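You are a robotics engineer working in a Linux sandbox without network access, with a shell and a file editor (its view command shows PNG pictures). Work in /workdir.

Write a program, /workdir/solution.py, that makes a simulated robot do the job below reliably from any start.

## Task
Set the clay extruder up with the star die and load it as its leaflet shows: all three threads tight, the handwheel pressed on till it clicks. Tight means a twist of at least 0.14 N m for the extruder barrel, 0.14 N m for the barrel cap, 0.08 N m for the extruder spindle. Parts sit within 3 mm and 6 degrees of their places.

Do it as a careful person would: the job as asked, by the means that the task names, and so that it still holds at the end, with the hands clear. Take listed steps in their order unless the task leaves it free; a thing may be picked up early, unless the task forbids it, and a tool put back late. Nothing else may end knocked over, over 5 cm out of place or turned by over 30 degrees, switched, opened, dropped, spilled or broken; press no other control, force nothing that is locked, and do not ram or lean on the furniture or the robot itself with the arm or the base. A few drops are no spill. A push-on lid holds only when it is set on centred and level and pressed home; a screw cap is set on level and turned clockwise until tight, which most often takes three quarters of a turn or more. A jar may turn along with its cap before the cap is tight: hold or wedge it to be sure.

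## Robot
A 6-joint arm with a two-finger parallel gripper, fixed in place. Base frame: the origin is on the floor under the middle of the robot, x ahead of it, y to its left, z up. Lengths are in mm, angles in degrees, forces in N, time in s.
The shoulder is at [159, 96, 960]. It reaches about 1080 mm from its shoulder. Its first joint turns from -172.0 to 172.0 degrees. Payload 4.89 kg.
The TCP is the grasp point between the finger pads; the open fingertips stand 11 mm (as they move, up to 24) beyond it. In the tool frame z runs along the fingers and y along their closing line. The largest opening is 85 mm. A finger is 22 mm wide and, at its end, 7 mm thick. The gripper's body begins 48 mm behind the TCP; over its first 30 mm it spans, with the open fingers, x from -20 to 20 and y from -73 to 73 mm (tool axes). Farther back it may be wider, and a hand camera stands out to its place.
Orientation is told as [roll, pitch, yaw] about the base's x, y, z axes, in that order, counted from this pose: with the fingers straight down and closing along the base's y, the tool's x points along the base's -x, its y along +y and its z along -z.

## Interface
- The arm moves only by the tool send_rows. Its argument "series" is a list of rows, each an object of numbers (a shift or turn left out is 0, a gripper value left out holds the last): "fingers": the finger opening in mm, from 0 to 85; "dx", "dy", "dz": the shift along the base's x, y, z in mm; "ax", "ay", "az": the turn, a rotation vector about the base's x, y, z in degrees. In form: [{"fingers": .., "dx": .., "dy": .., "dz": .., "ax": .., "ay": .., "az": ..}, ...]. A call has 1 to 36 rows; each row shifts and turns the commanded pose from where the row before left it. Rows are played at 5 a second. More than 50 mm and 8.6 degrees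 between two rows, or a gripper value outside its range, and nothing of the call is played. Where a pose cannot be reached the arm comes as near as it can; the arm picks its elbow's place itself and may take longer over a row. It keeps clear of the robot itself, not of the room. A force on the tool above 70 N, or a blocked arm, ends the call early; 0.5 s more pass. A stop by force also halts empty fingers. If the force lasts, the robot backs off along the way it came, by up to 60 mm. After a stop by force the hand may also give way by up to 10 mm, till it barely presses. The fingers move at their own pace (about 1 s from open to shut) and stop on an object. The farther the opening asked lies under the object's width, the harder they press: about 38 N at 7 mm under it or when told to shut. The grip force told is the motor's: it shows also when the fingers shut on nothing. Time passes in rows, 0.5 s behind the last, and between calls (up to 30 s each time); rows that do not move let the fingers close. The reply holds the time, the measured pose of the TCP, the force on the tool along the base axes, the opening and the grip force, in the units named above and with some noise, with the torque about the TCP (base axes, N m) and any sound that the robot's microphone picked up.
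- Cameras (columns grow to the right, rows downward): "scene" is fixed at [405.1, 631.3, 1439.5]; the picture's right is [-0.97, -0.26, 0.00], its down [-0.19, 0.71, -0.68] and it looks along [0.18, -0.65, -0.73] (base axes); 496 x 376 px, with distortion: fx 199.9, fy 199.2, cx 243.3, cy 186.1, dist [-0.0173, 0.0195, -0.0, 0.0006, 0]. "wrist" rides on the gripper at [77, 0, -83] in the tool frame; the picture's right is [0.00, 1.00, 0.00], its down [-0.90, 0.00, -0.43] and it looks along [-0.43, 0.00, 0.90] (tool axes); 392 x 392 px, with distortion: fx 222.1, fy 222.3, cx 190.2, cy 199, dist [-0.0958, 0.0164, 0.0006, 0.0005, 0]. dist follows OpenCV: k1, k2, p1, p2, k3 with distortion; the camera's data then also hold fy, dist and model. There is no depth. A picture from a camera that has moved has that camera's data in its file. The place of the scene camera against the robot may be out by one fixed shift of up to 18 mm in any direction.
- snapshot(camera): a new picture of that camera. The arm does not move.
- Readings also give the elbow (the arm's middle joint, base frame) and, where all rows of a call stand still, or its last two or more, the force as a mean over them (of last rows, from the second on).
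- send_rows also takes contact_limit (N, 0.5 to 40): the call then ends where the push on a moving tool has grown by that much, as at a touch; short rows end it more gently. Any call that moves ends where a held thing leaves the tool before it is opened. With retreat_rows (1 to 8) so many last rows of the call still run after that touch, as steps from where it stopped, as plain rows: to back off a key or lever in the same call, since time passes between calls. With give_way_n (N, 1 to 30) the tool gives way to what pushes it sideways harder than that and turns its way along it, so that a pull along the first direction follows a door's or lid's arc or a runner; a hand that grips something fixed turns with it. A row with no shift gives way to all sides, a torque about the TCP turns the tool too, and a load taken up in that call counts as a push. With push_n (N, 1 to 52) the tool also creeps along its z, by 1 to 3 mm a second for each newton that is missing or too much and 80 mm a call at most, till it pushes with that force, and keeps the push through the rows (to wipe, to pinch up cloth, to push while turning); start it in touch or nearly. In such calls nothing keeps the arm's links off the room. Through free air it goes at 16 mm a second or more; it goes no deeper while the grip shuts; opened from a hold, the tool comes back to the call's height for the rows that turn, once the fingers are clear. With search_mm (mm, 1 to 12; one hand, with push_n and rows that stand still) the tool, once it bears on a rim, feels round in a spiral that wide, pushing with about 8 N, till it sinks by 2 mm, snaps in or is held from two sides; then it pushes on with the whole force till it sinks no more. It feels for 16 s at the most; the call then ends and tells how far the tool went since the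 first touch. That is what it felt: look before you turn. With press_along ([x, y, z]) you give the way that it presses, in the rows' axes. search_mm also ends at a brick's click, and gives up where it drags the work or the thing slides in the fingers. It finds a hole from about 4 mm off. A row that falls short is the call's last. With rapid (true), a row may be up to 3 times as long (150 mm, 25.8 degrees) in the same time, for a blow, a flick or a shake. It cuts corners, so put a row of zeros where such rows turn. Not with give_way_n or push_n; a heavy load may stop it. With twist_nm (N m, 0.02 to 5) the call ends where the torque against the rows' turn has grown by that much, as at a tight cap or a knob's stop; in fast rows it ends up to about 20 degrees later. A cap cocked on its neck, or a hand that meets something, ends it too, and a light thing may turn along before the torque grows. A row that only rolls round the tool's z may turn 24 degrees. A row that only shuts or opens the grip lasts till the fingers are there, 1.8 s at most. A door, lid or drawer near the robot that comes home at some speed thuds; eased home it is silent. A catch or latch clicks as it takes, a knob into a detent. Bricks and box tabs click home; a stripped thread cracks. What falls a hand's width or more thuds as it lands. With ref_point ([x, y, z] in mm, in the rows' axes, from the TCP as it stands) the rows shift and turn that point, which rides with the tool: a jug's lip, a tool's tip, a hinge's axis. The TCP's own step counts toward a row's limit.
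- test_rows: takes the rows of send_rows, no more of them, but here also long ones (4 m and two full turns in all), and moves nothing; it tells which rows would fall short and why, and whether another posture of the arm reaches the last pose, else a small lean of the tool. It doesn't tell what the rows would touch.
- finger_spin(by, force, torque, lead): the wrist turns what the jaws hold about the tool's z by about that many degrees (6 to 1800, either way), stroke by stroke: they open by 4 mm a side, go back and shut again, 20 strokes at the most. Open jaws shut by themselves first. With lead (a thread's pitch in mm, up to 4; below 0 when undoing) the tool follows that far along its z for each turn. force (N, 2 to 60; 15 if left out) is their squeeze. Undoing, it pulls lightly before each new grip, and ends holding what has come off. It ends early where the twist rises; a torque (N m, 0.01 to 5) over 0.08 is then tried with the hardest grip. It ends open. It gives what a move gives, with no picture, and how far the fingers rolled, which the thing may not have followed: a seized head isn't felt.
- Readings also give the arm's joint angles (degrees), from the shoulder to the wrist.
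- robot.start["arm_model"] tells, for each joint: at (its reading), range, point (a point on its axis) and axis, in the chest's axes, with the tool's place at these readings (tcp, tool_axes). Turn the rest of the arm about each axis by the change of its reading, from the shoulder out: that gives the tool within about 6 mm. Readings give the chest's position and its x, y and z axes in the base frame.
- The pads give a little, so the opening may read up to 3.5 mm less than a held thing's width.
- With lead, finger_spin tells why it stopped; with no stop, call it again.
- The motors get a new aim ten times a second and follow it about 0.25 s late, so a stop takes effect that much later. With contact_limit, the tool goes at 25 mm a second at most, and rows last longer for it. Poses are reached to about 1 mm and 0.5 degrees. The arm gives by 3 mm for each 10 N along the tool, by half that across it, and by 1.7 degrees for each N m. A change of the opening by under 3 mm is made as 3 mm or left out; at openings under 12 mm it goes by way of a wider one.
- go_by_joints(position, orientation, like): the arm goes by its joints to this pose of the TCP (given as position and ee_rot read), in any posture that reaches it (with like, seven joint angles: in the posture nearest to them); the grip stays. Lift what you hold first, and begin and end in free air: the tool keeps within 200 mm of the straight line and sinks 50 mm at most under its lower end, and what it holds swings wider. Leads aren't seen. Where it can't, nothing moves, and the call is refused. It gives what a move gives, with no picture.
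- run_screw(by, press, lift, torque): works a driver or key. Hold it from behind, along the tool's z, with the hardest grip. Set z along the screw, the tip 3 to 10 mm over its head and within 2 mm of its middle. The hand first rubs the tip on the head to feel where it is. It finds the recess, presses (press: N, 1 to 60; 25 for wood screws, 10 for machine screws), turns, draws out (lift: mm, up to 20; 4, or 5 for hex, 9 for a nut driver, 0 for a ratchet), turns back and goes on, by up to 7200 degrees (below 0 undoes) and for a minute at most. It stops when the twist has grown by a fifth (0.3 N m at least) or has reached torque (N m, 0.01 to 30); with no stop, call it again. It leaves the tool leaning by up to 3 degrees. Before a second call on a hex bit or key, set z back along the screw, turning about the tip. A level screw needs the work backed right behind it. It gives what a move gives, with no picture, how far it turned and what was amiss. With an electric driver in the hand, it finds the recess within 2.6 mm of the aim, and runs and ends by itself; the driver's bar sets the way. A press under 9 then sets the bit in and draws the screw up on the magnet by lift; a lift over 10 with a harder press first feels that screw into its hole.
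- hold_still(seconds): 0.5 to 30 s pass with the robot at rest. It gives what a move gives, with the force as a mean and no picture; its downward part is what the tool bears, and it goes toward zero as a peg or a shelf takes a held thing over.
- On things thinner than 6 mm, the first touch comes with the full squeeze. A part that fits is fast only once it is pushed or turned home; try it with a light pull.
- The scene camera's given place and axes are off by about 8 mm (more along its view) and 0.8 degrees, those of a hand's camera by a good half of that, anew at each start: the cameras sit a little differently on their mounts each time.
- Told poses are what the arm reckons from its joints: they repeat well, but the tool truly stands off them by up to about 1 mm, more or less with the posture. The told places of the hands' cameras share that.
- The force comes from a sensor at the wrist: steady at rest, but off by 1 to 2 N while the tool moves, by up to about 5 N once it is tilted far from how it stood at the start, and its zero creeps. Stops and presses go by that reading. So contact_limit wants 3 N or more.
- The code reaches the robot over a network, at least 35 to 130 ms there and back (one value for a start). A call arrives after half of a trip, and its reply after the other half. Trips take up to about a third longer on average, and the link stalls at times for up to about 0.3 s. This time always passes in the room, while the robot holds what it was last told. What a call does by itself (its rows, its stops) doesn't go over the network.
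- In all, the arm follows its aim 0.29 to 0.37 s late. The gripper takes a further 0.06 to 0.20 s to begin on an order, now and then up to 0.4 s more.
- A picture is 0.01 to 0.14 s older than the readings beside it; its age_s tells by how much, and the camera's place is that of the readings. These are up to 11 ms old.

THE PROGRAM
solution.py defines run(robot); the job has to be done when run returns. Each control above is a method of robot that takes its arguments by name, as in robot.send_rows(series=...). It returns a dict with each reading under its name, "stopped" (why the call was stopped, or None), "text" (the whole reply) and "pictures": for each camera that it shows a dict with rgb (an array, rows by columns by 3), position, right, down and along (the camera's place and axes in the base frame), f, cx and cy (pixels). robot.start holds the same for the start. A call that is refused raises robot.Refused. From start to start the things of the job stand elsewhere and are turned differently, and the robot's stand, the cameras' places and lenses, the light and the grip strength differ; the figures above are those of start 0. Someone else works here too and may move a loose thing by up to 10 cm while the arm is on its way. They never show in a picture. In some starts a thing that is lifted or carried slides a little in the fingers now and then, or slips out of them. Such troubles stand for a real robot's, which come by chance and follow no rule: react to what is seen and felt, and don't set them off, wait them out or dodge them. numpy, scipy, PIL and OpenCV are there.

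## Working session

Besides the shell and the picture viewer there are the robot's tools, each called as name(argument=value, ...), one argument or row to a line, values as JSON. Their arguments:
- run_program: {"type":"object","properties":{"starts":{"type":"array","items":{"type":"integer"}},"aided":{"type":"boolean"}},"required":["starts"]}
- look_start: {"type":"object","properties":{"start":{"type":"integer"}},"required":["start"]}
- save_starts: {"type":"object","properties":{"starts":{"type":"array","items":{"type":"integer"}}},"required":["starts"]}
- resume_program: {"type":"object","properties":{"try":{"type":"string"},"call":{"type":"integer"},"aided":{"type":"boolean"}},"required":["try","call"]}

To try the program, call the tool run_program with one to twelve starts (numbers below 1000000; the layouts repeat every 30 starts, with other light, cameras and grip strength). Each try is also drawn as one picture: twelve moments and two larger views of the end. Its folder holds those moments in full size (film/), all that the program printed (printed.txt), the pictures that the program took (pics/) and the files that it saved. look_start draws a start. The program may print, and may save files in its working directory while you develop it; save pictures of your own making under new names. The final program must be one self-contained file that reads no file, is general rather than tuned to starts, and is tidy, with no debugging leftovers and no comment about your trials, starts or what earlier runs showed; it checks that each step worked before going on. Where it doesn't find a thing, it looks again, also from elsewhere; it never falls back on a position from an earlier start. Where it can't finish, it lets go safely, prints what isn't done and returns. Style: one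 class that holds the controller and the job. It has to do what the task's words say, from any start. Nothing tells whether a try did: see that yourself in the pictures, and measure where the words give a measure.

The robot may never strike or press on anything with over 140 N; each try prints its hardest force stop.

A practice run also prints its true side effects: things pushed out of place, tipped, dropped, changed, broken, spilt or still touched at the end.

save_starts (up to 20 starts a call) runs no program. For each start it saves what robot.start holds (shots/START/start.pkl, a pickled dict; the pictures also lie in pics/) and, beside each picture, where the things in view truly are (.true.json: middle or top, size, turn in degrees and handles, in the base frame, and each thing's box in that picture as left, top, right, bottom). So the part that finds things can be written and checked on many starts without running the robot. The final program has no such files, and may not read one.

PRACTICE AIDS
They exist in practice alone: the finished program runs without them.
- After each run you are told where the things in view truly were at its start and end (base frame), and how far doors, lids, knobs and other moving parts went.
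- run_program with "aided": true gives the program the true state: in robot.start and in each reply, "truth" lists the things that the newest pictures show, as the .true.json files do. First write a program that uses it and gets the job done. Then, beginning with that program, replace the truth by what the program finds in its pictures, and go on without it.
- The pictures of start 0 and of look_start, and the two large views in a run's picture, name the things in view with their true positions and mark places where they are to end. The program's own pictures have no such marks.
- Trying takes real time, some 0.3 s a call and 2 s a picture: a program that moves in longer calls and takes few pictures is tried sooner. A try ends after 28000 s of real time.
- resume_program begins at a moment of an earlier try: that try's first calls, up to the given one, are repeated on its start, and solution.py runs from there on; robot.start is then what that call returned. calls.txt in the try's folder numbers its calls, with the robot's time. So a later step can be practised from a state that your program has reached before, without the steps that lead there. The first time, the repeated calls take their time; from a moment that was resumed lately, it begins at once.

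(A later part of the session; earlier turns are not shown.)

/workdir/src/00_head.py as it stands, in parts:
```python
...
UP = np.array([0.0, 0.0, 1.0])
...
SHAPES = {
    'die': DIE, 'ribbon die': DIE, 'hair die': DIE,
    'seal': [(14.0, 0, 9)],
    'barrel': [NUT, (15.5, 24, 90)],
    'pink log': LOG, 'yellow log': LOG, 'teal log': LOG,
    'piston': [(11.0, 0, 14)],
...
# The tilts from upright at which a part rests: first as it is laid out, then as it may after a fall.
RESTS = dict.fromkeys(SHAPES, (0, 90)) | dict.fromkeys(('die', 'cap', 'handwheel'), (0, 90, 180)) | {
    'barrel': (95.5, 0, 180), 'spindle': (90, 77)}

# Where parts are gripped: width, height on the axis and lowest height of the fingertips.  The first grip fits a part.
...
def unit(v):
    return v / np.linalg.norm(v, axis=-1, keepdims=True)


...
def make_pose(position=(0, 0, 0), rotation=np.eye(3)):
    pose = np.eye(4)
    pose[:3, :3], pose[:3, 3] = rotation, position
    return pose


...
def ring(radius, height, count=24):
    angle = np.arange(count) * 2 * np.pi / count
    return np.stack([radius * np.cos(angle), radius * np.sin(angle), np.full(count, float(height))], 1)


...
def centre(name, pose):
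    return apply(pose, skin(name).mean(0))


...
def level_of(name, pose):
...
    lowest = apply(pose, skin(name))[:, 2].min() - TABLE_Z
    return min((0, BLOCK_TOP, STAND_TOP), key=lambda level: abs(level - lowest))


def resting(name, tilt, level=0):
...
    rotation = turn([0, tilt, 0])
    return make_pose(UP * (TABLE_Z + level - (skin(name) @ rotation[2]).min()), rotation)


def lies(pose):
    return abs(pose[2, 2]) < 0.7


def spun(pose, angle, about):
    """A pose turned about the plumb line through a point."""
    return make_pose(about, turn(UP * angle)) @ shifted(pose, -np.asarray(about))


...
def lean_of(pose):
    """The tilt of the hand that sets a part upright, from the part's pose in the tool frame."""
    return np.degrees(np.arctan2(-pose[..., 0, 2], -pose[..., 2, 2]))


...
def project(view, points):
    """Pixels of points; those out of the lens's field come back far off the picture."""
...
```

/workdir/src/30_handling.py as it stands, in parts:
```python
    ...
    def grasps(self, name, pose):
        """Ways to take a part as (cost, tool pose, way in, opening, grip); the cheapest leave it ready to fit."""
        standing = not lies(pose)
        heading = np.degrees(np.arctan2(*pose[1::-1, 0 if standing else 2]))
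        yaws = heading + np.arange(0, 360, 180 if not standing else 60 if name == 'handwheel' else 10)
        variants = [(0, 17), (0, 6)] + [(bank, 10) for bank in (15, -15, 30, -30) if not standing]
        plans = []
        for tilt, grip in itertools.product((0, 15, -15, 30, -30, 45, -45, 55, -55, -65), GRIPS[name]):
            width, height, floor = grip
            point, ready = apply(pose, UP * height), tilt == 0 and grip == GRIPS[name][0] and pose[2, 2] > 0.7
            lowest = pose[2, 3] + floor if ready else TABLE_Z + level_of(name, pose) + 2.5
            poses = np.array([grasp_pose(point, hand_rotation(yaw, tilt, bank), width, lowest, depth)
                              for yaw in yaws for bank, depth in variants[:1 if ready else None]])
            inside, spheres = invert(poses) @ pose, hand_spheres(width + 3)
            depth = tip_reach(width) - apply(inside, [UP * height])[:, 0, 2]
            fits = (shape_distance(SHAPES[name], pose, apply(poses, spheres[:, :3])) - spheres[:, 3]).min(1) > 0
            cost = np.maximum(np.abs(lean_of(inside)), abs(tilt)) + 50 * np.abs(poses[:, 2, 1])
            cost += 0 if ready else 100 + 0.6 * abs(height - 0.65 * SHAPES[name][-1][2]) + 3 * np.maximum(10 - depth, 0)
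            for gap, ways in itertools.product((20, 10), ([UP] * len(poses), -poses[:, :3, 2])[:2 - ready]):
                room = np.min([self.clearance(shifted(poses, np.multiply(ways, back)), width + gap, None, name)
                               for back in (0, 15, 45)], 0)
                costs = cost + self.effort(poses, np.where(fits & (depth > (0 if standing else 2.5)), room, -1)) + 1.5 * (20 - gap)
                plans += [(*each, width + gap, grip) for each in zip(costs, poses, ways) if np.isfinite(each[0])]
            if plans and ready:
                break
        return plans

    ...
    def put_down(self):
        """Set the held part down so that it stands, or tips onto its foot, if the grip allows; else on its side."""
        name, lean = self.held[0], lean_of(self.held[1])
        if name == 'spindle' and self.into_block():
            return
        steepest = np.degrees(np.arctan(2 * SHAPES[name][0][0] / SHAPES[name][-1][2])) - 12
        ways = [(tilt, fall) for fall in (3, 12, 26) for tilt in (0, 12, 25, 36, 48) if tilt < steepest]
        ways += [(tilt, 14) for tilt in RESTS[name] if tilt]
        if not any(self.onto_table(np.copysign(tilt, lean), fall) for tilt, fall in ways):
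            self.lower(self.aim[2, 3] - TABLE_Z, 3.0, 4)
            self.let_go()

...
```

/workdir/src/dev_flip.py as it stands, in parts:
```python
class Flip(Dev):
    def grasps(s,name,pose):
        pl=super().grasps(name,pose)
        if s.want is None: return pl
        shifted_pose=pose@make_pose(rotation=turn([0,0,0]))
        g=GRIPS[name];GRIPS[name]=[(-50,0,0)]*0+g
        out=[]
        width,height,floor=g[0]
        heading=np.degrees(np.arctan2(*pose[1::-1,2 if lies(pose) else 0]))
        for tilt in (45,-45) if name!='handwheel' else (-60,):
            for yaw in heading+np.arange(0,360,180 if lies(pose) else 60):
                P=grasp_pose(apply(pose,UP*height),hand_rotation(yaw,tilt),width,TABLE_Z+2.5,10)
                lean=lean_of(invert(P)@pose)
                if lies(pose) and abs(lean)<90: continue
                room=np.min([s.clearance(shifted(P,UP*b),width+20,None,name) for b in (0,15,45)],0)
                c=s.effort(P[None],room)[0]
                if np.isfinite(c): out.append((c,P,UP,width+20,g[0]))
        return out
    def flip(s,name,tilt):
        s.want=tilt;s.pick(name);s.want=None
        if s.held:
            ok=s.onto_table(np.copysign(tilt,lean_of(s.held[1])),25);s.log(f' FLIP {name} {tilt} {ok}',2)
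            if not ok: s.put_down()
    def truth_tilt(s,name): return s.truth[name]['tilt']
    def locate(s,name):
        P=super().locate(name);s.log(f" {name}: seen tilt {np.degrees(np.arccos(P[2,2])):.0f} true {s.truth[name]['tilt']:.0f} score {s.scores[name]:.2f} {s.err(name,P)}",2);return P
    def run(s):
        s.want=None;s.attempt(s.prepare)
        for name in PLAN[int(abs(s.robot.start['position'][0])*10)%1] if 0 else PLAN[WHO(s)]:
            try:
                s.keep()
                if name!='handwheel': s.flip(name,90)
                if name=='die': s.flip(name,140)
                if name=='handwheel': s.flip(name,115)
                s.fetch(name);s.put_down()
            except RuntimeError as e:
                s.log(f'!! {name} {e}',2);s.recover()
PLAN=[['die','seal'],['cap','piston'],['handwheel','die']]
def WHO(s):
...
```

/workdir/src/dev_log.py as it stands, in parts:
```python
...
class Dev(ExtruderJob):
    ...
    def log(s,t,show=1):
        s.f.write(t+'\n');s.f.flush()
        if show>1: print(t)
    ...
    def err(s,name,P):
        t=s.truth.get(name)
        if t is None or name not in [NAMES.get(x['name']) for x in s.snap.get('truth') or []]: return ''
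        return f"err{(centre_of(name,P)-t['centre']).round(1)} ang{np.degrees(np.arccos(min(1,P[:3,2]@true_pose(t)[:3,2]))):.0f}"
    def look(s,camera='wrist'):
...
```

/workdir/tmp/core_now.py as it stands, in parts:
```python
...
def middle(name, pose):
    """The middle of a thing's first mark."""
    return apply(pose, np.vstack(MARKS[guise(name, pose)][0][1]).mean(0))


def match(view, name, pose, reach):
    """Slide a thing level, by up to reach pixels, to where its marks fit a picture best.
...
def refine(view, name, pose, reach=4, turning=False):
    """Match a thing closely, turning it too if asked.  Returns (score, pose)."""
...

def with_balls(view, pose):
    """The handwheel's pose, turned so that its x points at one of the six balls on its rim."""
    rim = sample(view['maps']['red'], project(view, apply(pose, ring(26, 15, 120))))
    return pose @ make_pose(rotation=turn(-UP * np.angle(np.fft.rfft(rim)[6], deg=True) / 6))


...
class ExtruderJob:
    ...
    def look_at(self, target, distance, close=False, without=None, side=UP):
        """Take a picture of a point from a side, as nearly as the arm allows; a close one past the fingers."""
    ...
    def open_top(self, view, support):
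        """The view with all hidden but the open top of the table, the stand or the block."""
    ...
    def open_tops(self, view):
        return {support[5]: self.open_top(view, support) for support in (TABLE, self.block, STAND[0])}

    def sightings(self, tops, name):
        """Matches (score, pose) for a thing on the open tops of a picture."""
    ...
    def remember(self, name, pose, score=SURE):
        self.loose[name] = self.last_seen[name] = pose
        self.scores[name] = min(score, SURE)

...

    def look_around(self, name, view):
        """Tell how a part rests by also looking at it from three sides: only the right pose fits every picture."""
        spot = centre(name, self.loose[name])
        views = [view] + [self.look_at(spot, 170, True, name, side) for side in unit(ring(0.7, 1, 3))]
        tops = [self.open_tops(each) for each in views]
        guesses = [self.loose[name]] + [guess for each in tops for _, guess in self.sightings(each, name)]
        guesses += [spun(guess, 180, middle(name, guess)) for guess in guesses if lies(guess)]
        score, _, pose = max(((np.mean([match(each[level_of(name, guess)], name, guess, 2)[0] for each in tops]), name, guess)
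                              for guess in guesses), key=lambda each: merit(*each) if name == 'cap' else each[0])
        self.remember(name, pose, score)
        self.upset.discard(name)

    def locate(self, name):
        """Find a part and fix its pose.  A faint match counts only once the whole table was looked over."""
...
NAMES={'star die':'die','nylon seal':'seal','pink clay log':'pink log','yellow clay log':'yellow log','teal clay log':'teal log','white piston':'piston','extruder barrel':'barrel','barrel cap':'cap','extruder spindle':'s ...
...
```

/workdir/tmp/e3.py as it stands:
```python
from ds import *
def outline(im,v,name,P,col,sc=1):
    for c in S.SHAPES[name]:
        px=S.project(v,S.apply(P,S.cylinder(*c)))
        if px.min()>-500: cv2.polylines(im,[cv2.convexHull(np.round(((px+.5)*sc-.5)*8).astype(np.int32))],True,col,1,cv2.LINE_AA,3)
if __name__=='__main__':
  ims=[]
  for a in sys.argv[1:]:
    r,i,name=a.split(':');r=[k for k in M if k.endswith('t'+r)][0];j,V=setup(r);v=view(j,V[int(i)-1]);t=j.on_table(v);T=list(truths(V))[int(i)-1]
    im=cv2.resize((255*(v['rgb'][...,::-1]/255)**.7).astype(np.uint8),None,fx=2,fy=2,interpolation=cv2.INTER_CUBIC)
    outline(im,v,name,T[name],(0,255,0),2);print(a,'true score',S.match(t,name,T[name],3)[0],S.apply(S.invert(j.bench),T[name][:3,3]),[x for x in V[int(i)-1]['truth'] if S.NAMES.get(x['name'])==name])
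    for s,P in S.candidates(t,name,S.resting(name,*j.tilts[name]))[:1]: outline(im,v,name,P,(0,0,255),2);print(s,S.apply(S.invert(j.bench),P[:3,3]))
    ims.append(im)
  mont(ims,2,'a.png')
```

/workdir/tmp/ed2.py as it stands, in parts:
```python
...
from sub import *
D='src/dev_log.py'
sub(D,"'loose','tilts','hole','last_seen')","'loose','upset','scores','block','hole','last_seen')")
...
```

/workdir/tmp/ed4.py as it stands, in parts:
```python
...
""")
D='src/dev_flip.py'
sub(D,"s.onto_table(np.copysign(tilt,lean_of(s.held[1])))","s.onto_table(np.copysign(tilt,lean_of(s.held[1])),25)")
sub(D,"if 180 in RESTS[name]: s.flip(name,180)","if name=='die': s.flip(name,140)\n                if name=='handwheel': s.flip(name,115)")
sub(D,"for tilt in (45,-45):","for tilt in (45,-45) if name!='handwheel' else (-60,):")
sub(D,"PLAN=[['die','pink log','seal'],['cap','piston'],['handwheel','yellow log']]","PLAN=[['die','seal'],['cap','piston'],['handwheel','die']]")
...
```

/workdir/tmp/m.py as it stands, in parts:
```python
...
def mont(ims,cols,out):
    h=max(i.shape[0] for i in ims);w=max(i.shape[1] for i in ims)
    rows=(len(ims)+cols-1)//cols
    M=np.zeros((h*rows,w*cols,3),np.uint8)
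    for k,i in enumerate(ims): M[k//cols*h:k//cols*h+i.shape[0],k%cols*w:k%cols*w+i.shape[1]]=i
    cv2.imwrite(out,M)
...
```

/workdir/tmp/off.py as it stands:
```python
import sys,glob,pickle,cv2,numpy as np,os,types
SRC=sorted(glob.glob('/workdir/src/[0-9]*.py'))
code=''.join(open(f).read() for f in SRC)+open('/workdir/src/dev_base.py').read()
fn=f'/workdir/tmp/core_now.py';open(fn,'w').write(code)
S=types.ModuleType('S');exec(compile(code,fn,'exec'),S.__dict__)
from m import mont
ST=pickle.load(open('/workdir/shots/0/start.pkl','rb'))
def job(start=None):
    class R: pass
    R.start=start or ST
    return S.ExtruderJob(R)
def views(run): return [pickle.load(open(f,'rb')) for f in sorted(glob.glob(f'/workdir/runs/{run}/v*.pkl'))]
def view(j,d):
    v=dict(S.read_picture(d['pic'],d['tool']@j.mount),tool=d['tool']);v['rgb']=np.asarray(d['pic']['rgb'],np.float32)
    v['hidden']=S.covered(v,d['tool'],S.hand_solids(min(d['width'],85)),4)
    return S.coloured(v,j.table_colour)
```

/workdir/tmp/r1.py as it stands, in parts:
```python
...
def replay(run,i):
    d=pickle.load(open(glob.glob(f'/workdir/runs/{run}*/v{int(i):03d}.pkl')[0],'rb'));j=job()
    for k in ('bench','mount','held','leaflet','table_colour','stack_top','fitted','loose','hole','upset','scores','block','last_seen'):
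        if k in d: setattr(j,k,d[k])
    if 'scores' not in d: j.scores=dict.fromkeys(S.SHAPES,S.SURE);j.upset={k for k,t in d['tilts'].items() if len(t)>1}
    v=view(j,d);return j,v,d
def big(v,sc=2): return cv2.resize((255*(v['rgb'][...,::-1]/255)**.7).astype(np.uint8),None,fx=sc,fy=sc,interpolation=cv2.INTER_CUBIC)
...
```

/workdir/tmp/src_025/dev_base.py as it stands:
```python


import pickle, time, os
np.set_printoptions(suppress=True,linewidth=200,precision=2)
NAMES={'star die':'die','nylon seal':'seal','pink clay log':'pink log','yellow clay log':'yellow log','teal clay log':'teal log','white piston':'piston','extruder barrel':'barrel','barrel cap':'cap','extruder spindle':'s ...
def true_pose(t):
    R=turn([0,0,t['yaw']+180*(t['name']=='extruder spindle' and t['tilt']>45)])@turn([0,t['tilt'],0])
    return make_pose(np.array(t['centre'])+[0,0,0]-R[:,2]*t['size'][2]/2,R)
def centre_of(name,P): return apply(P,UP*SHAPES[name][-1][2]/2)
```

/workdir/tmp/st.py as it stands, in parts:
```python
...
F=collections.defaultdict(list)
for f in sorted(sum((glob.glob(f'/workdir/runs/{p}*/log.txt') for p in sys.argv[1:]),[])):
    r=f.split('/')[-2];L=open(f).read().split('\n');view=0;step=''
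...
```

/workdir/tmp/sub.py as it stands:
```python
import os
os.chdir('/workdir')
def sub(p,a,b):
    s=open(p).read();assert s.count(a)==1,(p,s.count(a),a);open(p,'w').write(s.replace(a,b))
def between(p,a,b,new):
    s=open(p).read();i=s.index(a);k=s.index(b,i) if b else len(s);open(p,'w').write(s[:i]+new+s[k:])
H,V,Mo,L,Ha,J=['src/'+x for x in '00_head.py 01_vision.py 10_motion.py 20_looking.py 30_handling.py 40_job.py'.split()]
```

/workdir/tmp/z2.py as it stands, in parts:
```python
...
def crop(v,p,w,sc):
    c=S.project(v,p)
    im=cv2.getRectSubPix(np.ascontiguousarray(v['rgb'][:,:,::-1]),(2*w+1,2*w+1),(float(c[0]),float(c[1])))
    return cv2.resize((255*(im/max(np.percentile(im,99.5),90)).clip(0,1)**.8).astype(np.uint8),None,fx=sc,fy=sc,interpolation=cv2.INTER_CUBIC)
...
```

```bash
cd /workdir/tmp && cat > c2.py <<'EOF'
from r1 import *
ims=[];name=sys.argv[1]
for a in sys.argv[2:]:
    run,i=a.split(':');V=[replay(run,int(i)+k) for k in range(4)];j=V[0][0]
    c=np.array([x for x in V[0][2]['truth'] if S.NAMES.get(x['name'])==name][0]['centre'],float)
    T=[j.open_top(v,S.TABLE) for _,v,_ in V]
    for _,v,d in V:
        p=S.project(v,c);crop=lambda im:cv2.resize(cv2.getRectSubPix(im,(64,64),(float(p[0]),float(p[1]))),None,fx=2.7,fy=2.7,interpolation=cv2.INTER_CUBIC)
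        ims+=[crop(big(v,1)),crop((np.clip(v['maps']['brass'],0,1)*255).astype(np.uint8)[...,None].repeat(3,2))]
    for tl in (0,180):
        P=S.resting(name,tl);P[:2,3]=c[:2];P=S.refine(T[0],name,P)[1]
        print(a,tl,[round(S.match(t,name,P,2)[0],2) for t in T],[round(S.match(t,name,P,6)[0],2) for t in T],[(S.match(t,name,P,6)[1]-P)[:2,3].round(1) for t in T])
mont(ims,8,'a.png')
EOF
OMP_NUM_THREADS=1 python c2.py die 027_start9:34 027_start9:48 027_start9:62 027_start9:41
```

```text
027_start9:34 0 [0.7, 0.76, 0.74, 0.77] [0.7, 0.77, 0.76, 0.78] [array([-0., -0.]), array([-1.1, -0.8]), array([ 0.8, -1.7]), array([0.9, 1. ])]
027_start9:34 180 [0.75, 0.77, 0.77, 0.78] [0.75, 0.77, 0.77, 0.78] [array([-0., -0.]), array([0.3, 0.1]), array([-0.1, -0.1]), array([-0. , -0.5])]
027_start9:48 0 [0.68, 0.7, 0.72, 0.76] [0.68, 0.7, 0.72, 0.76] [array([-0.,  0.]), array([-0.4,  0.1]), array([-0.1, -0.3]), array([0. , 0.4])]
027_start9:48 180 [0.7, 0.71, 0.71, 0.76] [0.7, 0.71, 0.73, 0.77] [array([ 0., -0.]), array([ 1.2, -0.4]), array([-1.1,  1.3]), array([-0.9, -1.1])]
027_start9:62 0 [0.72, 0.74, 0.73, 0.75] [0.72, 0.74, 0.73, 0.75] [array([-0., -0.]), array([-0.4, -0.1]), array([-0.2, -0.4]), array([-0.,  0.])]
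027_start9:62 180 [0.75, 0.74, 0.73, 0.74] [0.75, 0.75, 0.74, 0.76] [array([-0.,  0.]), array([1.2, 0.8]), array([-0.9,  1.2]), array([-0.8, -1.5])]
027_start9:41 0 [0.55, 0.63, 0.43, 0.46] [0.55, 0.64, 0.56, 0.58] [array([-0.,  0.]), array([-2.1,  0.4]), array([ 2.1, -4.2]), array([3.2, 3.6])]
027_start9:41 180 [0.55, 0.63, 0.5, 0.53] [0.55, 0.63, 0.59, 0.59] [array([-0.1,  0. ]), array([-1.2,  0.3]), array([ 2.8, -3.5]), array([3.6, 2.6])]
```

View /workdir/tmp/a.png

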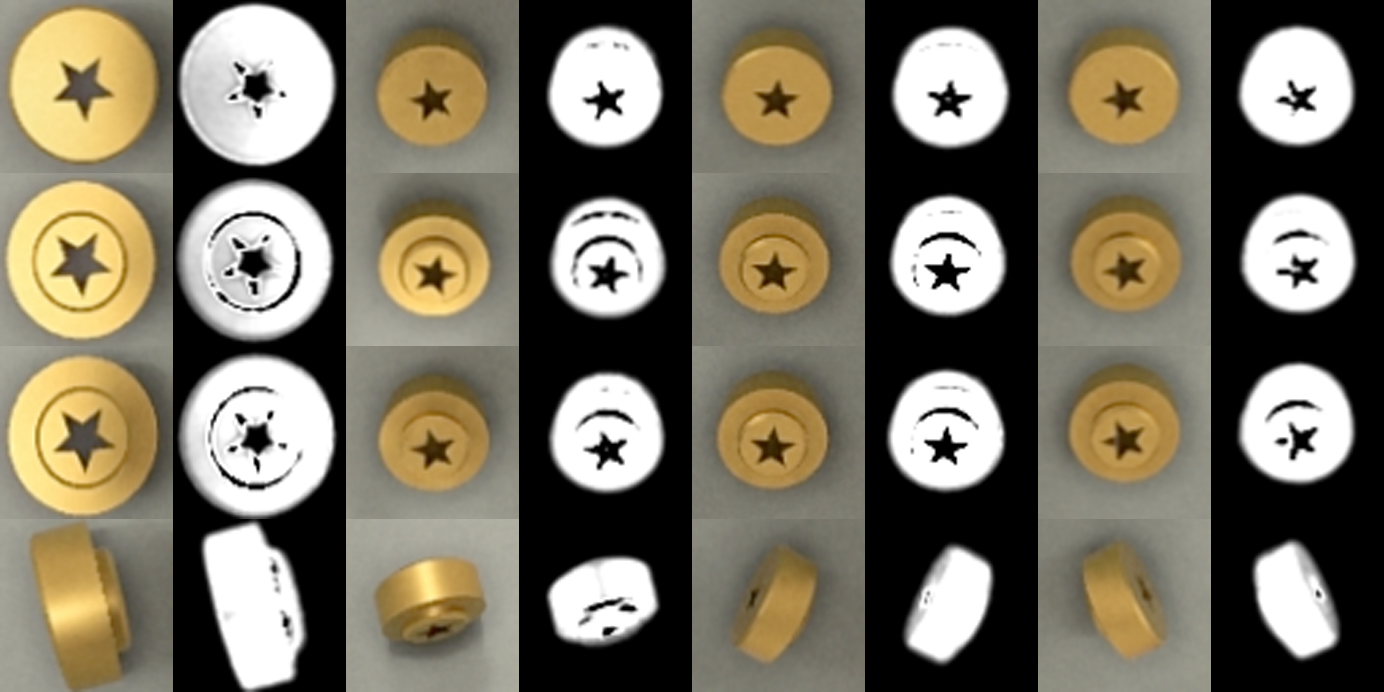

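```bash
cd /workdir && cat > tmp/ed5.py <<'EOF'
import sys;sys.path.insert(0,'/workdir/tmp')
from sub import *
between(L,"    def look_around(","    def locate(","""    def look_around(self, name, view):
        \"\"\"Tell how a part rests by also looking at it from three sides: only the right pose fits every picture.\"\"\"
        spot = centre(name, self.loose[name])
        views = [view] + [self.look_at(spot, 170, True, name, side) for side in unit(ring(0.7, 1, 3))]
        tops = [self.open_tops(each) for each in views]
        guesses = [self.loose[name]] + [guess for each in tops for _, guess in self.sightings(each, name)]
        guesses += [spun(guess, 180, middle(name, guess)) for guess in guesses if lies(guess)]
        score, pose = max((agreement([each[level_of(name, guess)] for each in tops], name, guess) for guess in guesses),
                          key=lambda each: each[0] + 0.2 * (name == 'cap' and each[1][2, 2] > 0.7))
        self.remember(name, pose, score)
        self.upset.discard(name)

""")
sub(V,"""def with_balls(""","""def agreement(views, name, pose):
    \"\"\"Match a part in several pictures; the score drops where they disagree on its place.  Returns (score, pose).\"\"\"
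    scores, poses = zip(*(match(view, name, pose, 6) for view in views))
    places, weights = np.array(poses)[:, :3, 3], np.square(scores) + 1e-6
    place = np.average(places, 0, weights)
    spread = np.average(np.linalg.norm(places - place, axis=1), 0, weights)
    return np.mean(scores) * (1 - 0.12 * spread), make_pose(place, pose[:3, :3])


def with_balls(""")
sub(Ha,"(0, 15, -15, 30, -30, 45, -45, 55, -55, -65)","(0, 15, -15, 30, -30, 45, -45, 52, -55)")
between(Ha,"        ways = [(tilt, fall) for fall in","        if not any(self.onto_table","""        tilts = [tilt for tilt in (0, 12, 25, 36, 45) if tilt < steepest]
        ways = [(tilt, fall) for fall in (3, 12, 28) for tilt in tilts]
        ways += [(tilt, 14) for tilt in RESTS[name] if 45 < tilt < 135] + [(tilt, 60) for tilt in tilts]
""")
sub(H,"""RESTS = dict.fromkeys(SHAPES, (0, 90)) | dict.fromkeys(('die', 'cap', 'handwheel'), (0, 90, 180)) | {
    'barrel': (95.5, 0, 180), 'spindle': (90, 77)}
""","""RESTS = dict.fromkeys(SHAPES, (0, 90)) | {
    'die': (0, 90, 180), 'barrel': (95.5, 0, 180), 'cap': (0, 180), 'spindle': (90, 77), 'handwheel': (0, 90, 180)}
""")
sub('src/dev_base.py',"def centre_of","def angle(a,b): return np.degrees(np.arccos(np.clip(a@b,-1,1)))\ndef centre_of")
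sub('src/dev_log.py',"ang{np.degrees(np.arccos(min(1,P[:3,2]@true_pose(t)[:3,2]))):.0f}","ang{angle(P[:3,2],true_pose(t)[:3,2]):.0f} dtilt{angle(P[:3,2],UP)-t['tilt']:.0f}")
D='src/dev_flip.py'
sub(D,"for tilt in (45,-45) if name!='handwheel' else (-60,):","for tilt in (45,-45):")
sub(D,"if name!='handwheel': s.flip(name,90)","s.flip(name,90 if name!='handwheel' else 112)")
sub(D,"\n                if name=='handwheel': s.flip(name,115)","")
sub(D,"lean_of(s.held[1])),25)","lean_of(s.held[1])),45)")
sub(D,"PLAN=[['die','seal'],['cap','piston'],['handwheel','die']]","PLAN=[['die','cap'],['cap','piston'],['handwheel','cap']]")
EOF
python tmp/ed5.py && ./build.sh dev_base.py dev_log.py dev_flip.py && python -c "import solution"; grep -B8 "has been moved" runs/027_start0/log.txt | cut -c1-150 | head -12; cat > tmp/a1.py <<'EOF'
from r1 import *
import re
for f in sorted(sum((glob.glob(f'/workdir/runs/{p}*/log.txt') for p in sys.argv[1:]),[])):
    run=f.split('/')[-2];L=open(f).read().split('\n');vs=[]
    for l in L:
        m=re.match(r'  view (\d+) #\d+ (.*)',l)
        if m: vs=vs+[int(m[1])] if m[2].startswith('locate') else [];name=m[2][7:]
        if l.startswith(' located') and len(vs)>=4:
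            V=[replay(run,i) for i in vs[-4:]];j=V[-1][0]
            if name not in j.upset: continue
            it=iter(V[1:]);j.look_at=lambda *a:next(it)[1];j.look_around(name,V[0][1]);P=j.loose[name]
            T=[x for x in V[0][2]['truth'] if S.NAMES.get(x['name'])==name]
            if T: print(run,vs[-4],name,round(S.angle(P[:3,2],S.UP)),T[0]['tilt'],(S.centre_of(name,P)-T[0]['centre']).round(1),round(j.scores[name],2),end=' | ')
EOF
cd tmp; OMP_NUM_THREADS=1 python a1.py 027
```

```text
   #146 t384 {'n': 25} p[116.4 -91.5 126.2] F[-0.9, -2.5, -0.5] Tz0.09 w41.5 
  view 49 #147 locate die
 located die at [ 117. -114.   14.] err[ 1.1 -0.1  0. ] ang90 tilt 90 score 0.60
 die: seen tilt 90 true 90 score 0.60 err[ 1.1 -0.1  0. ] ang90
   #148 t391 {'n': 18} p[ 112.8 -117.    72.4] F[1.2, -0.1, 1.1] Tz-0.04 w41.5 
   #149 t392 {'n': 1, 'fingers': 48.0} p[ 112.8 -117.    72.4] F[0.7, -0.3, 1.6] Tz-0.01 w48.5 
  view 50 #150 pick die
  notice: ribbon die err[ 2.7 12.1  0.5] ang0
!! die the die has been moved
027_start0 18 die 90 90 [0.1 0.3 0. ] 0.6 | 027_start0 25 die 180 180 [ 0.2 -0.5  0.5] 0.6 | 027_start0 32 die 90 90 [ 0.9 -0.3  0. ] 0.6 | 027_start0 39 die 0 0 [ 0.4 -0.3  0.5] 0.6 | 027_start0 46 die 90 90 [ 1.  -0.3  0. ] 0.6 | 027_start0 55 seal 90 90 [ 0.1 -0.3  0. ] 0.6 | 027_start0 62 seal 0 180 [ 0.  -0.1  0.5] 0.6 | 027_start5 18 cap 180 180 [ 0.3  1.  -0. ] 0.6 | 027_start5 25 cap 180 180 [0.7 0.3 0. ] 0.6 | 027_start5 32 cap 180 180 [0.3 0.7 0. ] 0.6 | 027_start5 39 cap 180 180 [1.1 0.5 0. ] 0.6 | 027_start5 53 cap 180 180 [ 0.9  0.9 -0. ] 0.6 | 027_start9 16 handwheel 0 0 [-0.6 -1.4  0.5] 0.6 | 027_start9 27 die 90 90 [-0.  -0.5  0. ] 0.6 | 027_start9 34 die 180 180 [-0.1 -0.1  0.5] 0.6 | 027_start9 41 die 90 90 [ 0.4 -0.5  0. ] 0.6 | 027_start9 48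 die 0 0 [-0.6 -0.4  0.5] 0.6 | 027_start9 55 die 90 90 [-0.7 -0.4  0. ] 0.6 | 027_start9 62 die 0 0 [-0.7 -1.1  0.5] 0.6 | 027_start9 69 die 90 90 [-0.5 -1.2  0. ] 0.6 | 
```

```bash
cd /workdir; ls; ls src tmp runs | head -150; wc -l src/*.py; cat build.sh
```

```text
build.sh
pics
runs
shots
solution.py
src
start0
tmp
runs:
002_start1
004_start4
005_start16
006_start1
006_start4
007_start30
007_start32
007_start33
007_start35
007_start38
007_start39
007_start41
007_start46
007_start48
007_start49
007_start50
007_start53
008_start30
009_start30
010_start30
011_start30
012_start30
013_start30
014_start30
015_start30
016_start30
017_start30
018_start30
019_start30
020_start30
021_start30
022_start30
023_start30
024_start30
024_start35
024_start38
025_start30
025_start32
025_start33
025_start35
025_start38
025_start39
025_start41
025_start46
026_start0
026_start5
026_start9
027_start0
027_start5
027_start9

src:
00_head.py
01_vision.py
10_motion.py
20_looking.py
30_handling.py
40_job.py
dev_base.py
dev_collect.py
dev_exp.py
dev_flip.py
dev_log.py
exp.py
old

tmp:
a.png
a1.py
b.png
b1.py
base.py
c.py
c1.py
c2.py
core_now.py
cs.py
d1.py
d2.py
d3.py
ds.py
e0.py
e1.py
e2.py
e2_0.pkl
e2_1.pkl
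e2s.py
e3.py
e4.py
e4_0.pkl
e4_1.pkl
e4s.py
e5.py
ed1.py
ed2.py
ed3.py
ed4.py
ed5.py
g1.py
g2.py
g3.py
h1.py
lay.py
lay2.py
m.py
m1.png
m2.png
mont.py
mounts.pkl
o.py
o0.txt
o1.txt
off.py
q.py
r1.py
r2.py
sf.py
src_025
st.py
state_a.pkl
state_b.pkl
state_c.pkl
state_d.pkl
state_e.pkl
state_f.pkl
state_g.pkl
state_h.pkl
state_i.pkl
state_j.pkl
state_k.pkl
sub.py
t1.py
t2.py
util.py
v.py
wf.py
z.py
z2.py
z3.py
  289 src/00_head.py
  262 src/01_vision.py
  211 src/10_motion.py
  187 src/20_looking.py
  187 src/30_handling.py
  202 src/40_job.py
   10 src/dev_base.py
   30 src/dev_collect.py
  103 src/dev_exp.py
   48 src/dev_flip.py
  104 src/dev_log.py
   13 src/exp.py
 1646 total
#!/bin/bash
cd /workdir/src; cat [0-9]*.py "$@" > ../solution.py
```

```bash
cd /workdir; cat src/00_head.py
```

```text
"""Assemble and load the clay extruder as its leaflet shows.

Lengths are in mm, angles in degrees.  Poses are 4 x 4 matrices in the base
frame.  A part's own frame has its origin in the middle of its foot and z along
its axis.  The bench frame has its origin on the table under the stand's seat,
x towards the spindle block and y towards the leaflet.
"""
import itertools
import re

import cv2
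import numpy as np
from scipy.optimize import least_squares
from scipy.spatial.transform import Rotation

UP = np.array([0.0, 0.0, 1.0])
TABLE_Z = 740.0
HAND_DOWN = np.diag([-1.0, 1.0, -1.0])

# The arm: foot of the first axis, link lengths and sideways offsets.
ARM_FOOT = np.array([60.0, 0.0, 960.0])
UPPER_ARM, FOREARM, WRIST_SIDE, WRIST_LINK, HAND_LENGTH, ARM_SIDE = 425.0, 392.0, 127.0, 100.0, 242.0, 7.0
JOINT_RANGE = np.array([[-160, 160], [-85, 105], [12, 158], [-55, 260], [25, 155], [-165, 165]])

# The bench, in the bench frame.  Boxes are (x0, x1, y0, y1, z0, z1).
STAND_TOP, SEAT_TOP, BLOCK_TOP = 50.0, 55.0, 37.0
SIDE_WALL, BACK_WALL = 296.0, 470.0
TABLE = (-360, SIDE_WALL, -200, BACK_WALL, -30, 0)
LEAFLET_LEFT, LEAFLET_FOOT, LEAFLET_TOP, LEAFLET_LEAN = -205.0, 241.0, 265.0, 28.0
STAND = [(-53, 53, -30, 30, 40, STAND_TOP), (-53, -43, -30, 30, 0, 40), (43, 53, -30, 30, 0, 40),
         (-77, -53, -11, 11, 0, 8), (53, 77, -11, 11, 0, 8)]
BLOCK, HOLE_DEPTH = (120, 180, -20, 40, 0, BLOCK_TOP), 34.0
TRAY, TUBS, LIDS = (-425, -235, -8, 238, 0, 25), (-555, -297, -82, -38, 0, 30), (-600, -257, -157, -113, 0, 12)
STACK = [(23, 50, 80), (15.5, 80, 130), (21, 130, 156), (13, 156, 196), (27.5, 196, 215)]
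SURVEY = [(-110, -110, 0), (160, -110, 0), (150, 120, 0), (-110, 120, 0)]

# Each part is a stack of coaxial cylinders (radius, from, to), listed from its foot up.
DIE, LOG, NUT = [(14.0, 0, 10), (8.5, 10, 13)], [(10.6, 0, 16)], (23.0, 0, 24)
SHAPES = {
    'die': DIE, 'ribbon die': DIE, 'hair die': DIE,
    'seal': [(14.0, 0, 9)],
    'barrel': [NUT, (15.5, 24, 90)],
    'pink log': LOG, 'yellow log': LOG, 'teal log': LOG,
    'piston': [(11.0, 0, 14)],
    'cap': [(20.7, 0, 15), (9.0, 15, 20)],
    'spindle': [(3.8, 0, 40), (13.0, 40, 53), (3.3, 53, 63)],
    'handwheel': [(12.0, 0, 9), (24.5, 9, 21)],
}
# The tilts from upright at which a part rests: first as it is laid out, then as it may after a fall.
RESTS = dict.fromkeys(SHAPES, (0, 90)) | {
    'die': (0, 90, 180), 'barrel': (95.5, 0, 180), 'cap': (0, 180), 'spindle': (90, 77), 'handwheel': (0, 90, 180)}

# Where parts are gripped: width, height on the axis and lowest height of the fingertips.  The first grip fits a part.
LOG_GRIP = [(21.2, 13, 9)]
GRIPS = {'die': [(28, 7, 3), (28, 3, 3)], 'seal': [(28, 6, 2.5)], 'piston': [(22, 11, 7.5)],
         'pink log': LOG_GRIP, 'yellow log': LOG_GRIP, 'teal log': LOG_GRIP,
         'cap': [(41, 10, 4), (41, 6, 4)], 'handwheel': [(48, 15, 10), (48, 12, 10)],
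         'barrel': [(31, 75, 58), (31, 86, 70), (31, 60, 43), (31, 46, 29), (46, 12, 3), (46, 3, 3)],
         'spindle': [(26, 46.5, 40), (7.6, 20, 3), (7.6, 6, 3)]}

# The leaflet's order.  Heights over the table: the rim that a part's foot has to pass, the foot when the hand
# has set the part in, and the face that the fingertips can touch once it is fitted.
STEPS = {'die': (55, 53, 65.7), 'seal': (66, 63, 72), 'barrel': (72, 55, 140),
         'pink log': (140, 132.5, 140), 'yellow log': (140, 132.5, 140), 'teal log': (140, 132.5, 140),
         'piston': (140, 134, 140), 'cap': (140, 135, 150), 'spindle': (150, 142, 188),
         'handwheel': (197.5, 189.5, 209)}
FILLING = {'pink log': 87, 'yellow log': 103, 'teal log': 119, 'piston': 134}  # their tops in the barrel
SLACK = 1.1  # how far the face of a fitted part may be off
THREADS = {'barrel': (1.5, 0.3), 'cap': (1.5, 0.3), 'spindle': (1.2, 0.18)}  # pitch, and twist to give in N m


def unit(v):
    return v / np.linalg.norm(v, axis=-1, keepdims=True)


def turn(vector):
    """Rotation matrix of a rotation vector in degrees."""
    return Rotation.from_rotvec(np.array(vector, float), degrees=True).as_matrix()


def turn_of(matrix):
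    return Rotation.from_matrix(matrix).as_rotvec(degrees=True)


def make_pose(position=(0, 0, 0), rotation=np.eye(3)):
    pose = np.eye(4)
    pose[:3, :3], pose[:3, 3] = rotation, position
    return pose


def shifted(pose, shift):
    pose = pose.copy()
    pose[..., :3, 3] += shift
    return pose


def apply(pose, points):
    """Points of a pose's own frame in the frame around it."""
    return np.asarray(points, float) @ np.swapaxes(pose[..., :3, :3], -1, -2) + (
        pose[:3, 3] if pose.ndim == 2 else pose[:, None, :3, 3])


def invert(pose):
    return np.linalg.inv(pose)


def hand_rotation(yaw, tilt=0.0, bank=0.0):
    """A positive tilt lowers the camera and points the fingers away from it; a bank raises one finger."""
    return turn([0, 0, yaw]) @ turn([bank, 0, 0]) @ turn([0, -tilt, 0]) @ HAND_DOWN


def line(start, goal, step, step_turn=6.0):
    """Poses on the straight way after start, up to goal."""
    shift, swing = goal[:3, 3] - start[:3, 3], turn_of(goal[:3, :3] @ start[:3, :3].T)
    count = int(np.ceil(max(np.linalg.norm(shift) / step, np.linalg.norm(swing) / step_turn, 1e-6)))
    return np.array([make_pose(start[:3, 3] + shift * s, turn(swing * s) @ start[:3, :3])
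                     for s in np.arange(1, count + 1) / count])


def ring(radius, height, count=24):
    angle = np.arange(count) * 2 * np.pi / count
    return np.stack([radius * np.cos(angle), radius * np.sin(angle), np.full(count, float(height))], 1)


def box(x0, x1, y0, y1, z0, z1):
    """Points on a box, so that a part of it can be drawn where the rest is out of view."""
    return np.array(list(itertools.product(np.linspace(x0, x1, 5), np.linspace(y0, y1, 5), (z0, z1))))


def cylinder(radius, start, end):
    return np.vstack([ring(radius, start), ring(radius, end)])


def skin(name):
    """Points all over a part, in its own frame."""
    return np.vstack([ring(radius, height, 12) for radius, start, end in SHAPES[name]
                      for height in np.linspace(start, end, 2 + int(end - start) // 15)])


def beyond(*excesses):
    """Distance from a solid, negative inside, from how far points lie outside it in each direction."""
    return np.sqrt(sum(np.maximum(each, 0) ** 2 for each in excesses)) + np.minimum(np.maximum.reduce(excesses), 0)


def shape_distance(shape, pose, points):
    local = apply(invert(pose), points)
    off_axis, along = np.hypot(local[..., 0], local[..., 1]), local[..., 2]
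    return np.min([beyond(off_axis - radius, np.maximum(start - along, along - end)) for radius, start, end in shape], 0)


def centre(name, pose):
    return apply(pose, skin(name).mean(0))


def overlaps(name, pose, parts):
    """Whether a part would reach deep into any of some others, given by name."""
    def enters(first, place, second, other):
        core = (apply(place, skin(first)) + centre(first, place)) / 2
        return shape_distance(SHAPES[second], other, core).min() < 0

    return any(enters(name, pose, *each) or enters(*each, name, pose) for each in parts.items())


def level_of(name, pose):
    """The height over the table of what a part lies on."""
    lowest = apply(pose, skin(name))[:, 2].min() - TABLE_Z
    return min((0, BLOCK_TOP, STAND_TOP), key=lambda level: abs(level - lowest))


def resting(name, tilt, level=0):
    """The pose of a part that rests at a tilt, at a height over the table."""
    rotation = turn([0, tilt, 0])
    return make_pose(UP * (TABLE_Z + level - (skin(name) @ rotation[2]).min()), rotation)


def lies(pose):
    return abs(pose[2, 2]) < 0.7


def spun(pose, angle, about):
    """A pose turned about the plumb line through a point."""
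    return make_pose(about, turn(UP * angle)) @ shifted(pose, -np.asarray(about))


def tip_reach(opening):
    """How far the fingertips stand beyond the TCP."""
    return np.sqrt(57.0 ** 2 - (opening / 2 - 5.5) ** 2) - 32.4


def hand_spheres(opening):
    """The hand as spheres (x, y, z, radius) in the tool frame."""
    half, tip = opening / 2, tip_reach(opening)
    outline = [(0, 0), (4, 0), (7.5, 0), (13, 7), (0, 8), (13.5, 14), (0, 16), (14, 22), (0, 25), (14, 32)]
    side = [(x, half + y, tip - z, 0) for x in (-11, -5.5, 0, 5.5, 11) for y, z in outline]
    knuckle = np.array([half + 24, tip - 52])
    crank = np.array([np.interp(opening, [0, 28, 85], [50, 57, 63]), np.interp(opening, [0, 28, 85], [-62, -70, -88])])
    side += [(x, *(knuckle + (crank - knuckle) * s), 10) for x in (-5, 5) for s in (0, 0.33, 0.67, 1)]
    side += [(x, half + 9, tip - 45, 9) for x in (-11, 11)] + [(x, 25, -70, 14) for x in (-7, 7)]
    body = [(0, 0, -63, 16), (80, 0, -99, 22), (55, 0, -117, 9), (-42, 0, -94, 18), (-42, 0, -112, 18)]
    body += [(0, 0, z, 42) for z in (-112, -140, -170, -205)]
    return np.array(side + [(x, -y, z, r) for x, y, z, r in side] + body, float)


def grasp_pose(point, rotation, width, floor, depth):
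    """The tool pose that has a point between the pads at a depth, or as deep as fingertips over a floor get."""
    across, between, along = np.abs(rotation[2])
    aside = -np.sign(rotation[2, 0]) * min(6, 16 * across)
    depth = min(depth, (point[2] - floor - (11 - abs(aside)) * across - (width / 2 + 9) * between) / along)
    return make_pose(point - rotation @ [aside, 0, tip_reach(width) - depth], rotation)


def lean_of(pose):
    """The tilt of the hand that sets a part upright, from the part's pose in the tool frame."""
    return np.degrees(np.arctan2(-pose[..., 0, 2], -pose[..., 2, 2]))


def solve_arm(poses):
    """Joint angles for tool poses, whether they can be had, and the arm's links as spheres."""
    x, z = poses[:, :3, 0], poses[:, :3, 2]
    wrist = poses[:, :3, 3] - HAND_LENGTH * z - ARM_FOOT
    offset = (WRIST_SIDE + ARM_SIDE) / np.hypot(wrist[:, 0], wrist[:, 1])
    pan = np.arctan2(wrist[:, 1], wrist[:, 0]) - np.arcsin(np.minimum(offset, 1))
    out = np.stack([np.cos(pan), np.sin(pan), 0 * pan], 1)
    side = np.cross(UP, out)
    lean = np.arctan2(-z[:, 2], (z * out).sum(1))
    link = out * np.sin(lean)[:, None] + UP * np.cos(lean)[:, None]
    bend = wrist - WRIST_LINK * link
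    end = bend - WRIST_SIDE * side
    r, h = (end * out).sum(1), end[:, 2]
    elbow = np.arccos(np.clip((r * r + h * h - UPPER_ARM ** 2 - FOREARM ** 2) / (2 * UPPER_ARM * FOREARM), -1, 1))
    lift = np.arctan2(r, h) - np.arctan2(FOREARM * np.sin(elbow), UPPER_ARM + FOREARM * np.cos(elbow))
    joints = np.degrees(np.stack([
        pan, lift, elbow, lift + elbow + np.pi / 2 - lean, np.arccos(np.clip((z * side).sum(1), -1, 1)),
        np.arctan2((np.cross(x, link) * z).sum(1), -(link * x).sum(1))], 1))
    reachable = ((joints >= JOINT_RANGE[:, 0]) & (joints <= JOINT_RANGE[:, 1])).all(1) & (offset < 0.8)
    top = UPPER_ARM * (out * np.sin(lift)[:, None] + UP * np.cos(lift)[:, None]) + ARM_SIDE * side
    centres = [wrist, wrist - 25 * z, (wrist + bend) / 2, bend, bend - 25 * link, (bend + end) / 2, end, end - 25 * side]
    centres += [end + (top - end) * s for s in (0.2, 0.4, 0.6, 0.8, 1)]
    return joints, reachable, np.stack(centres, 1) + ARM_FOOT


def tool_pose(joints):
    pan, lift, elbow, pitch, swing, roll = np.radians(joints)
    out = np.array([np.cos(pan), np.sin(pan), 0])
    side, lean = np.cross(UP, out), lift + elbow + np.pi / 2 - pitch
    upper, fore, link, normal = (out * np.sin(a) + UP * np.cos(a) for a in (lift, lift + elbow, lean, lean + np.pi / 2))
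    z = normal * np.sin(swing) + side * np.cos(swing)
    x = turn(z * np.degrees(roll)) @ -link
    position = (ARM_FOOT + UPPER_ARM * upper + FOREARM * fore + (WRIST_SIDE + ARM_SIDE) * side
                + WRIST_LINK * link + HAND_LENGTH * z)
    return make_pose(position, np.stack([x, np.cross(z, x), z], 1))


def project(view, points):
    """Pixels of points; those out of the lens's field come back far off the picture."""
    local = (np.asarray(points, float) - view['pose'][:3, 3]) @ view['pose'][:3, :3]
    x, y = np.moveaxis(local[..., :2] / np.maximum(local[..., 2:], 1e-3), -1, 0)
    k1, k2, p1, p2, k3 = view['dist']
    r2 = np.minimum(x * x + y * y, 3.0)
    scale = 1 + r2 * (k1 + r2 * (k2 + r2 * k3))
    bent = np.stack([x * scale + 2 * p1 * x * y + p2 * (r2 + 2 * x * x),
                     y * scale + 2 * p2 * x * y + p1 * (r2 + 2 * y * y)], -1)
    return np.where((r2 < 3.0)[..., None], bent * np.diag(view['K'])[:2] + view['K'][:2, 2], -1e4)


def on_plane(view, pixels, z):
    """Where the rays through pixels meet the level z."""
    flat = cv2.undistortPoints(np.array(pixels, float).reshape(-1, 1, 2), view['K'], view['dist']).reshape(-1, 2)
    rays = np.c_[flat, np.ones(len(flat))] @ view['pose'][:3, :3].T
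    eye = view['pose'][:3, 3]
    return eye + rays * (z - eye[2]) / np.minimum(rays[:, 2:], -1e-3)


def sample(image, pixels):
    """Nearest values of a map at pixels, zero outside it."""
    column, row = np.moveaxis(np.round(pixels).astype(int), -1, 0)
    inside = (column >= 0) & (row >= 0) & (column < image.shape[1]) & (row < image.shape[0])
    return image[row * inside, column * inside] * inside


def grid(xs, ys, z):
    return np.array([(x, y, z) for x in xs for y in ys], float)


def camera_pose(picture):
    axes = np.stack([picture['right'], picture['down'], picture['along']], 1)
    return make_pose(picture['position'], Rotation.from_matrix(axes).as_matrix())
```

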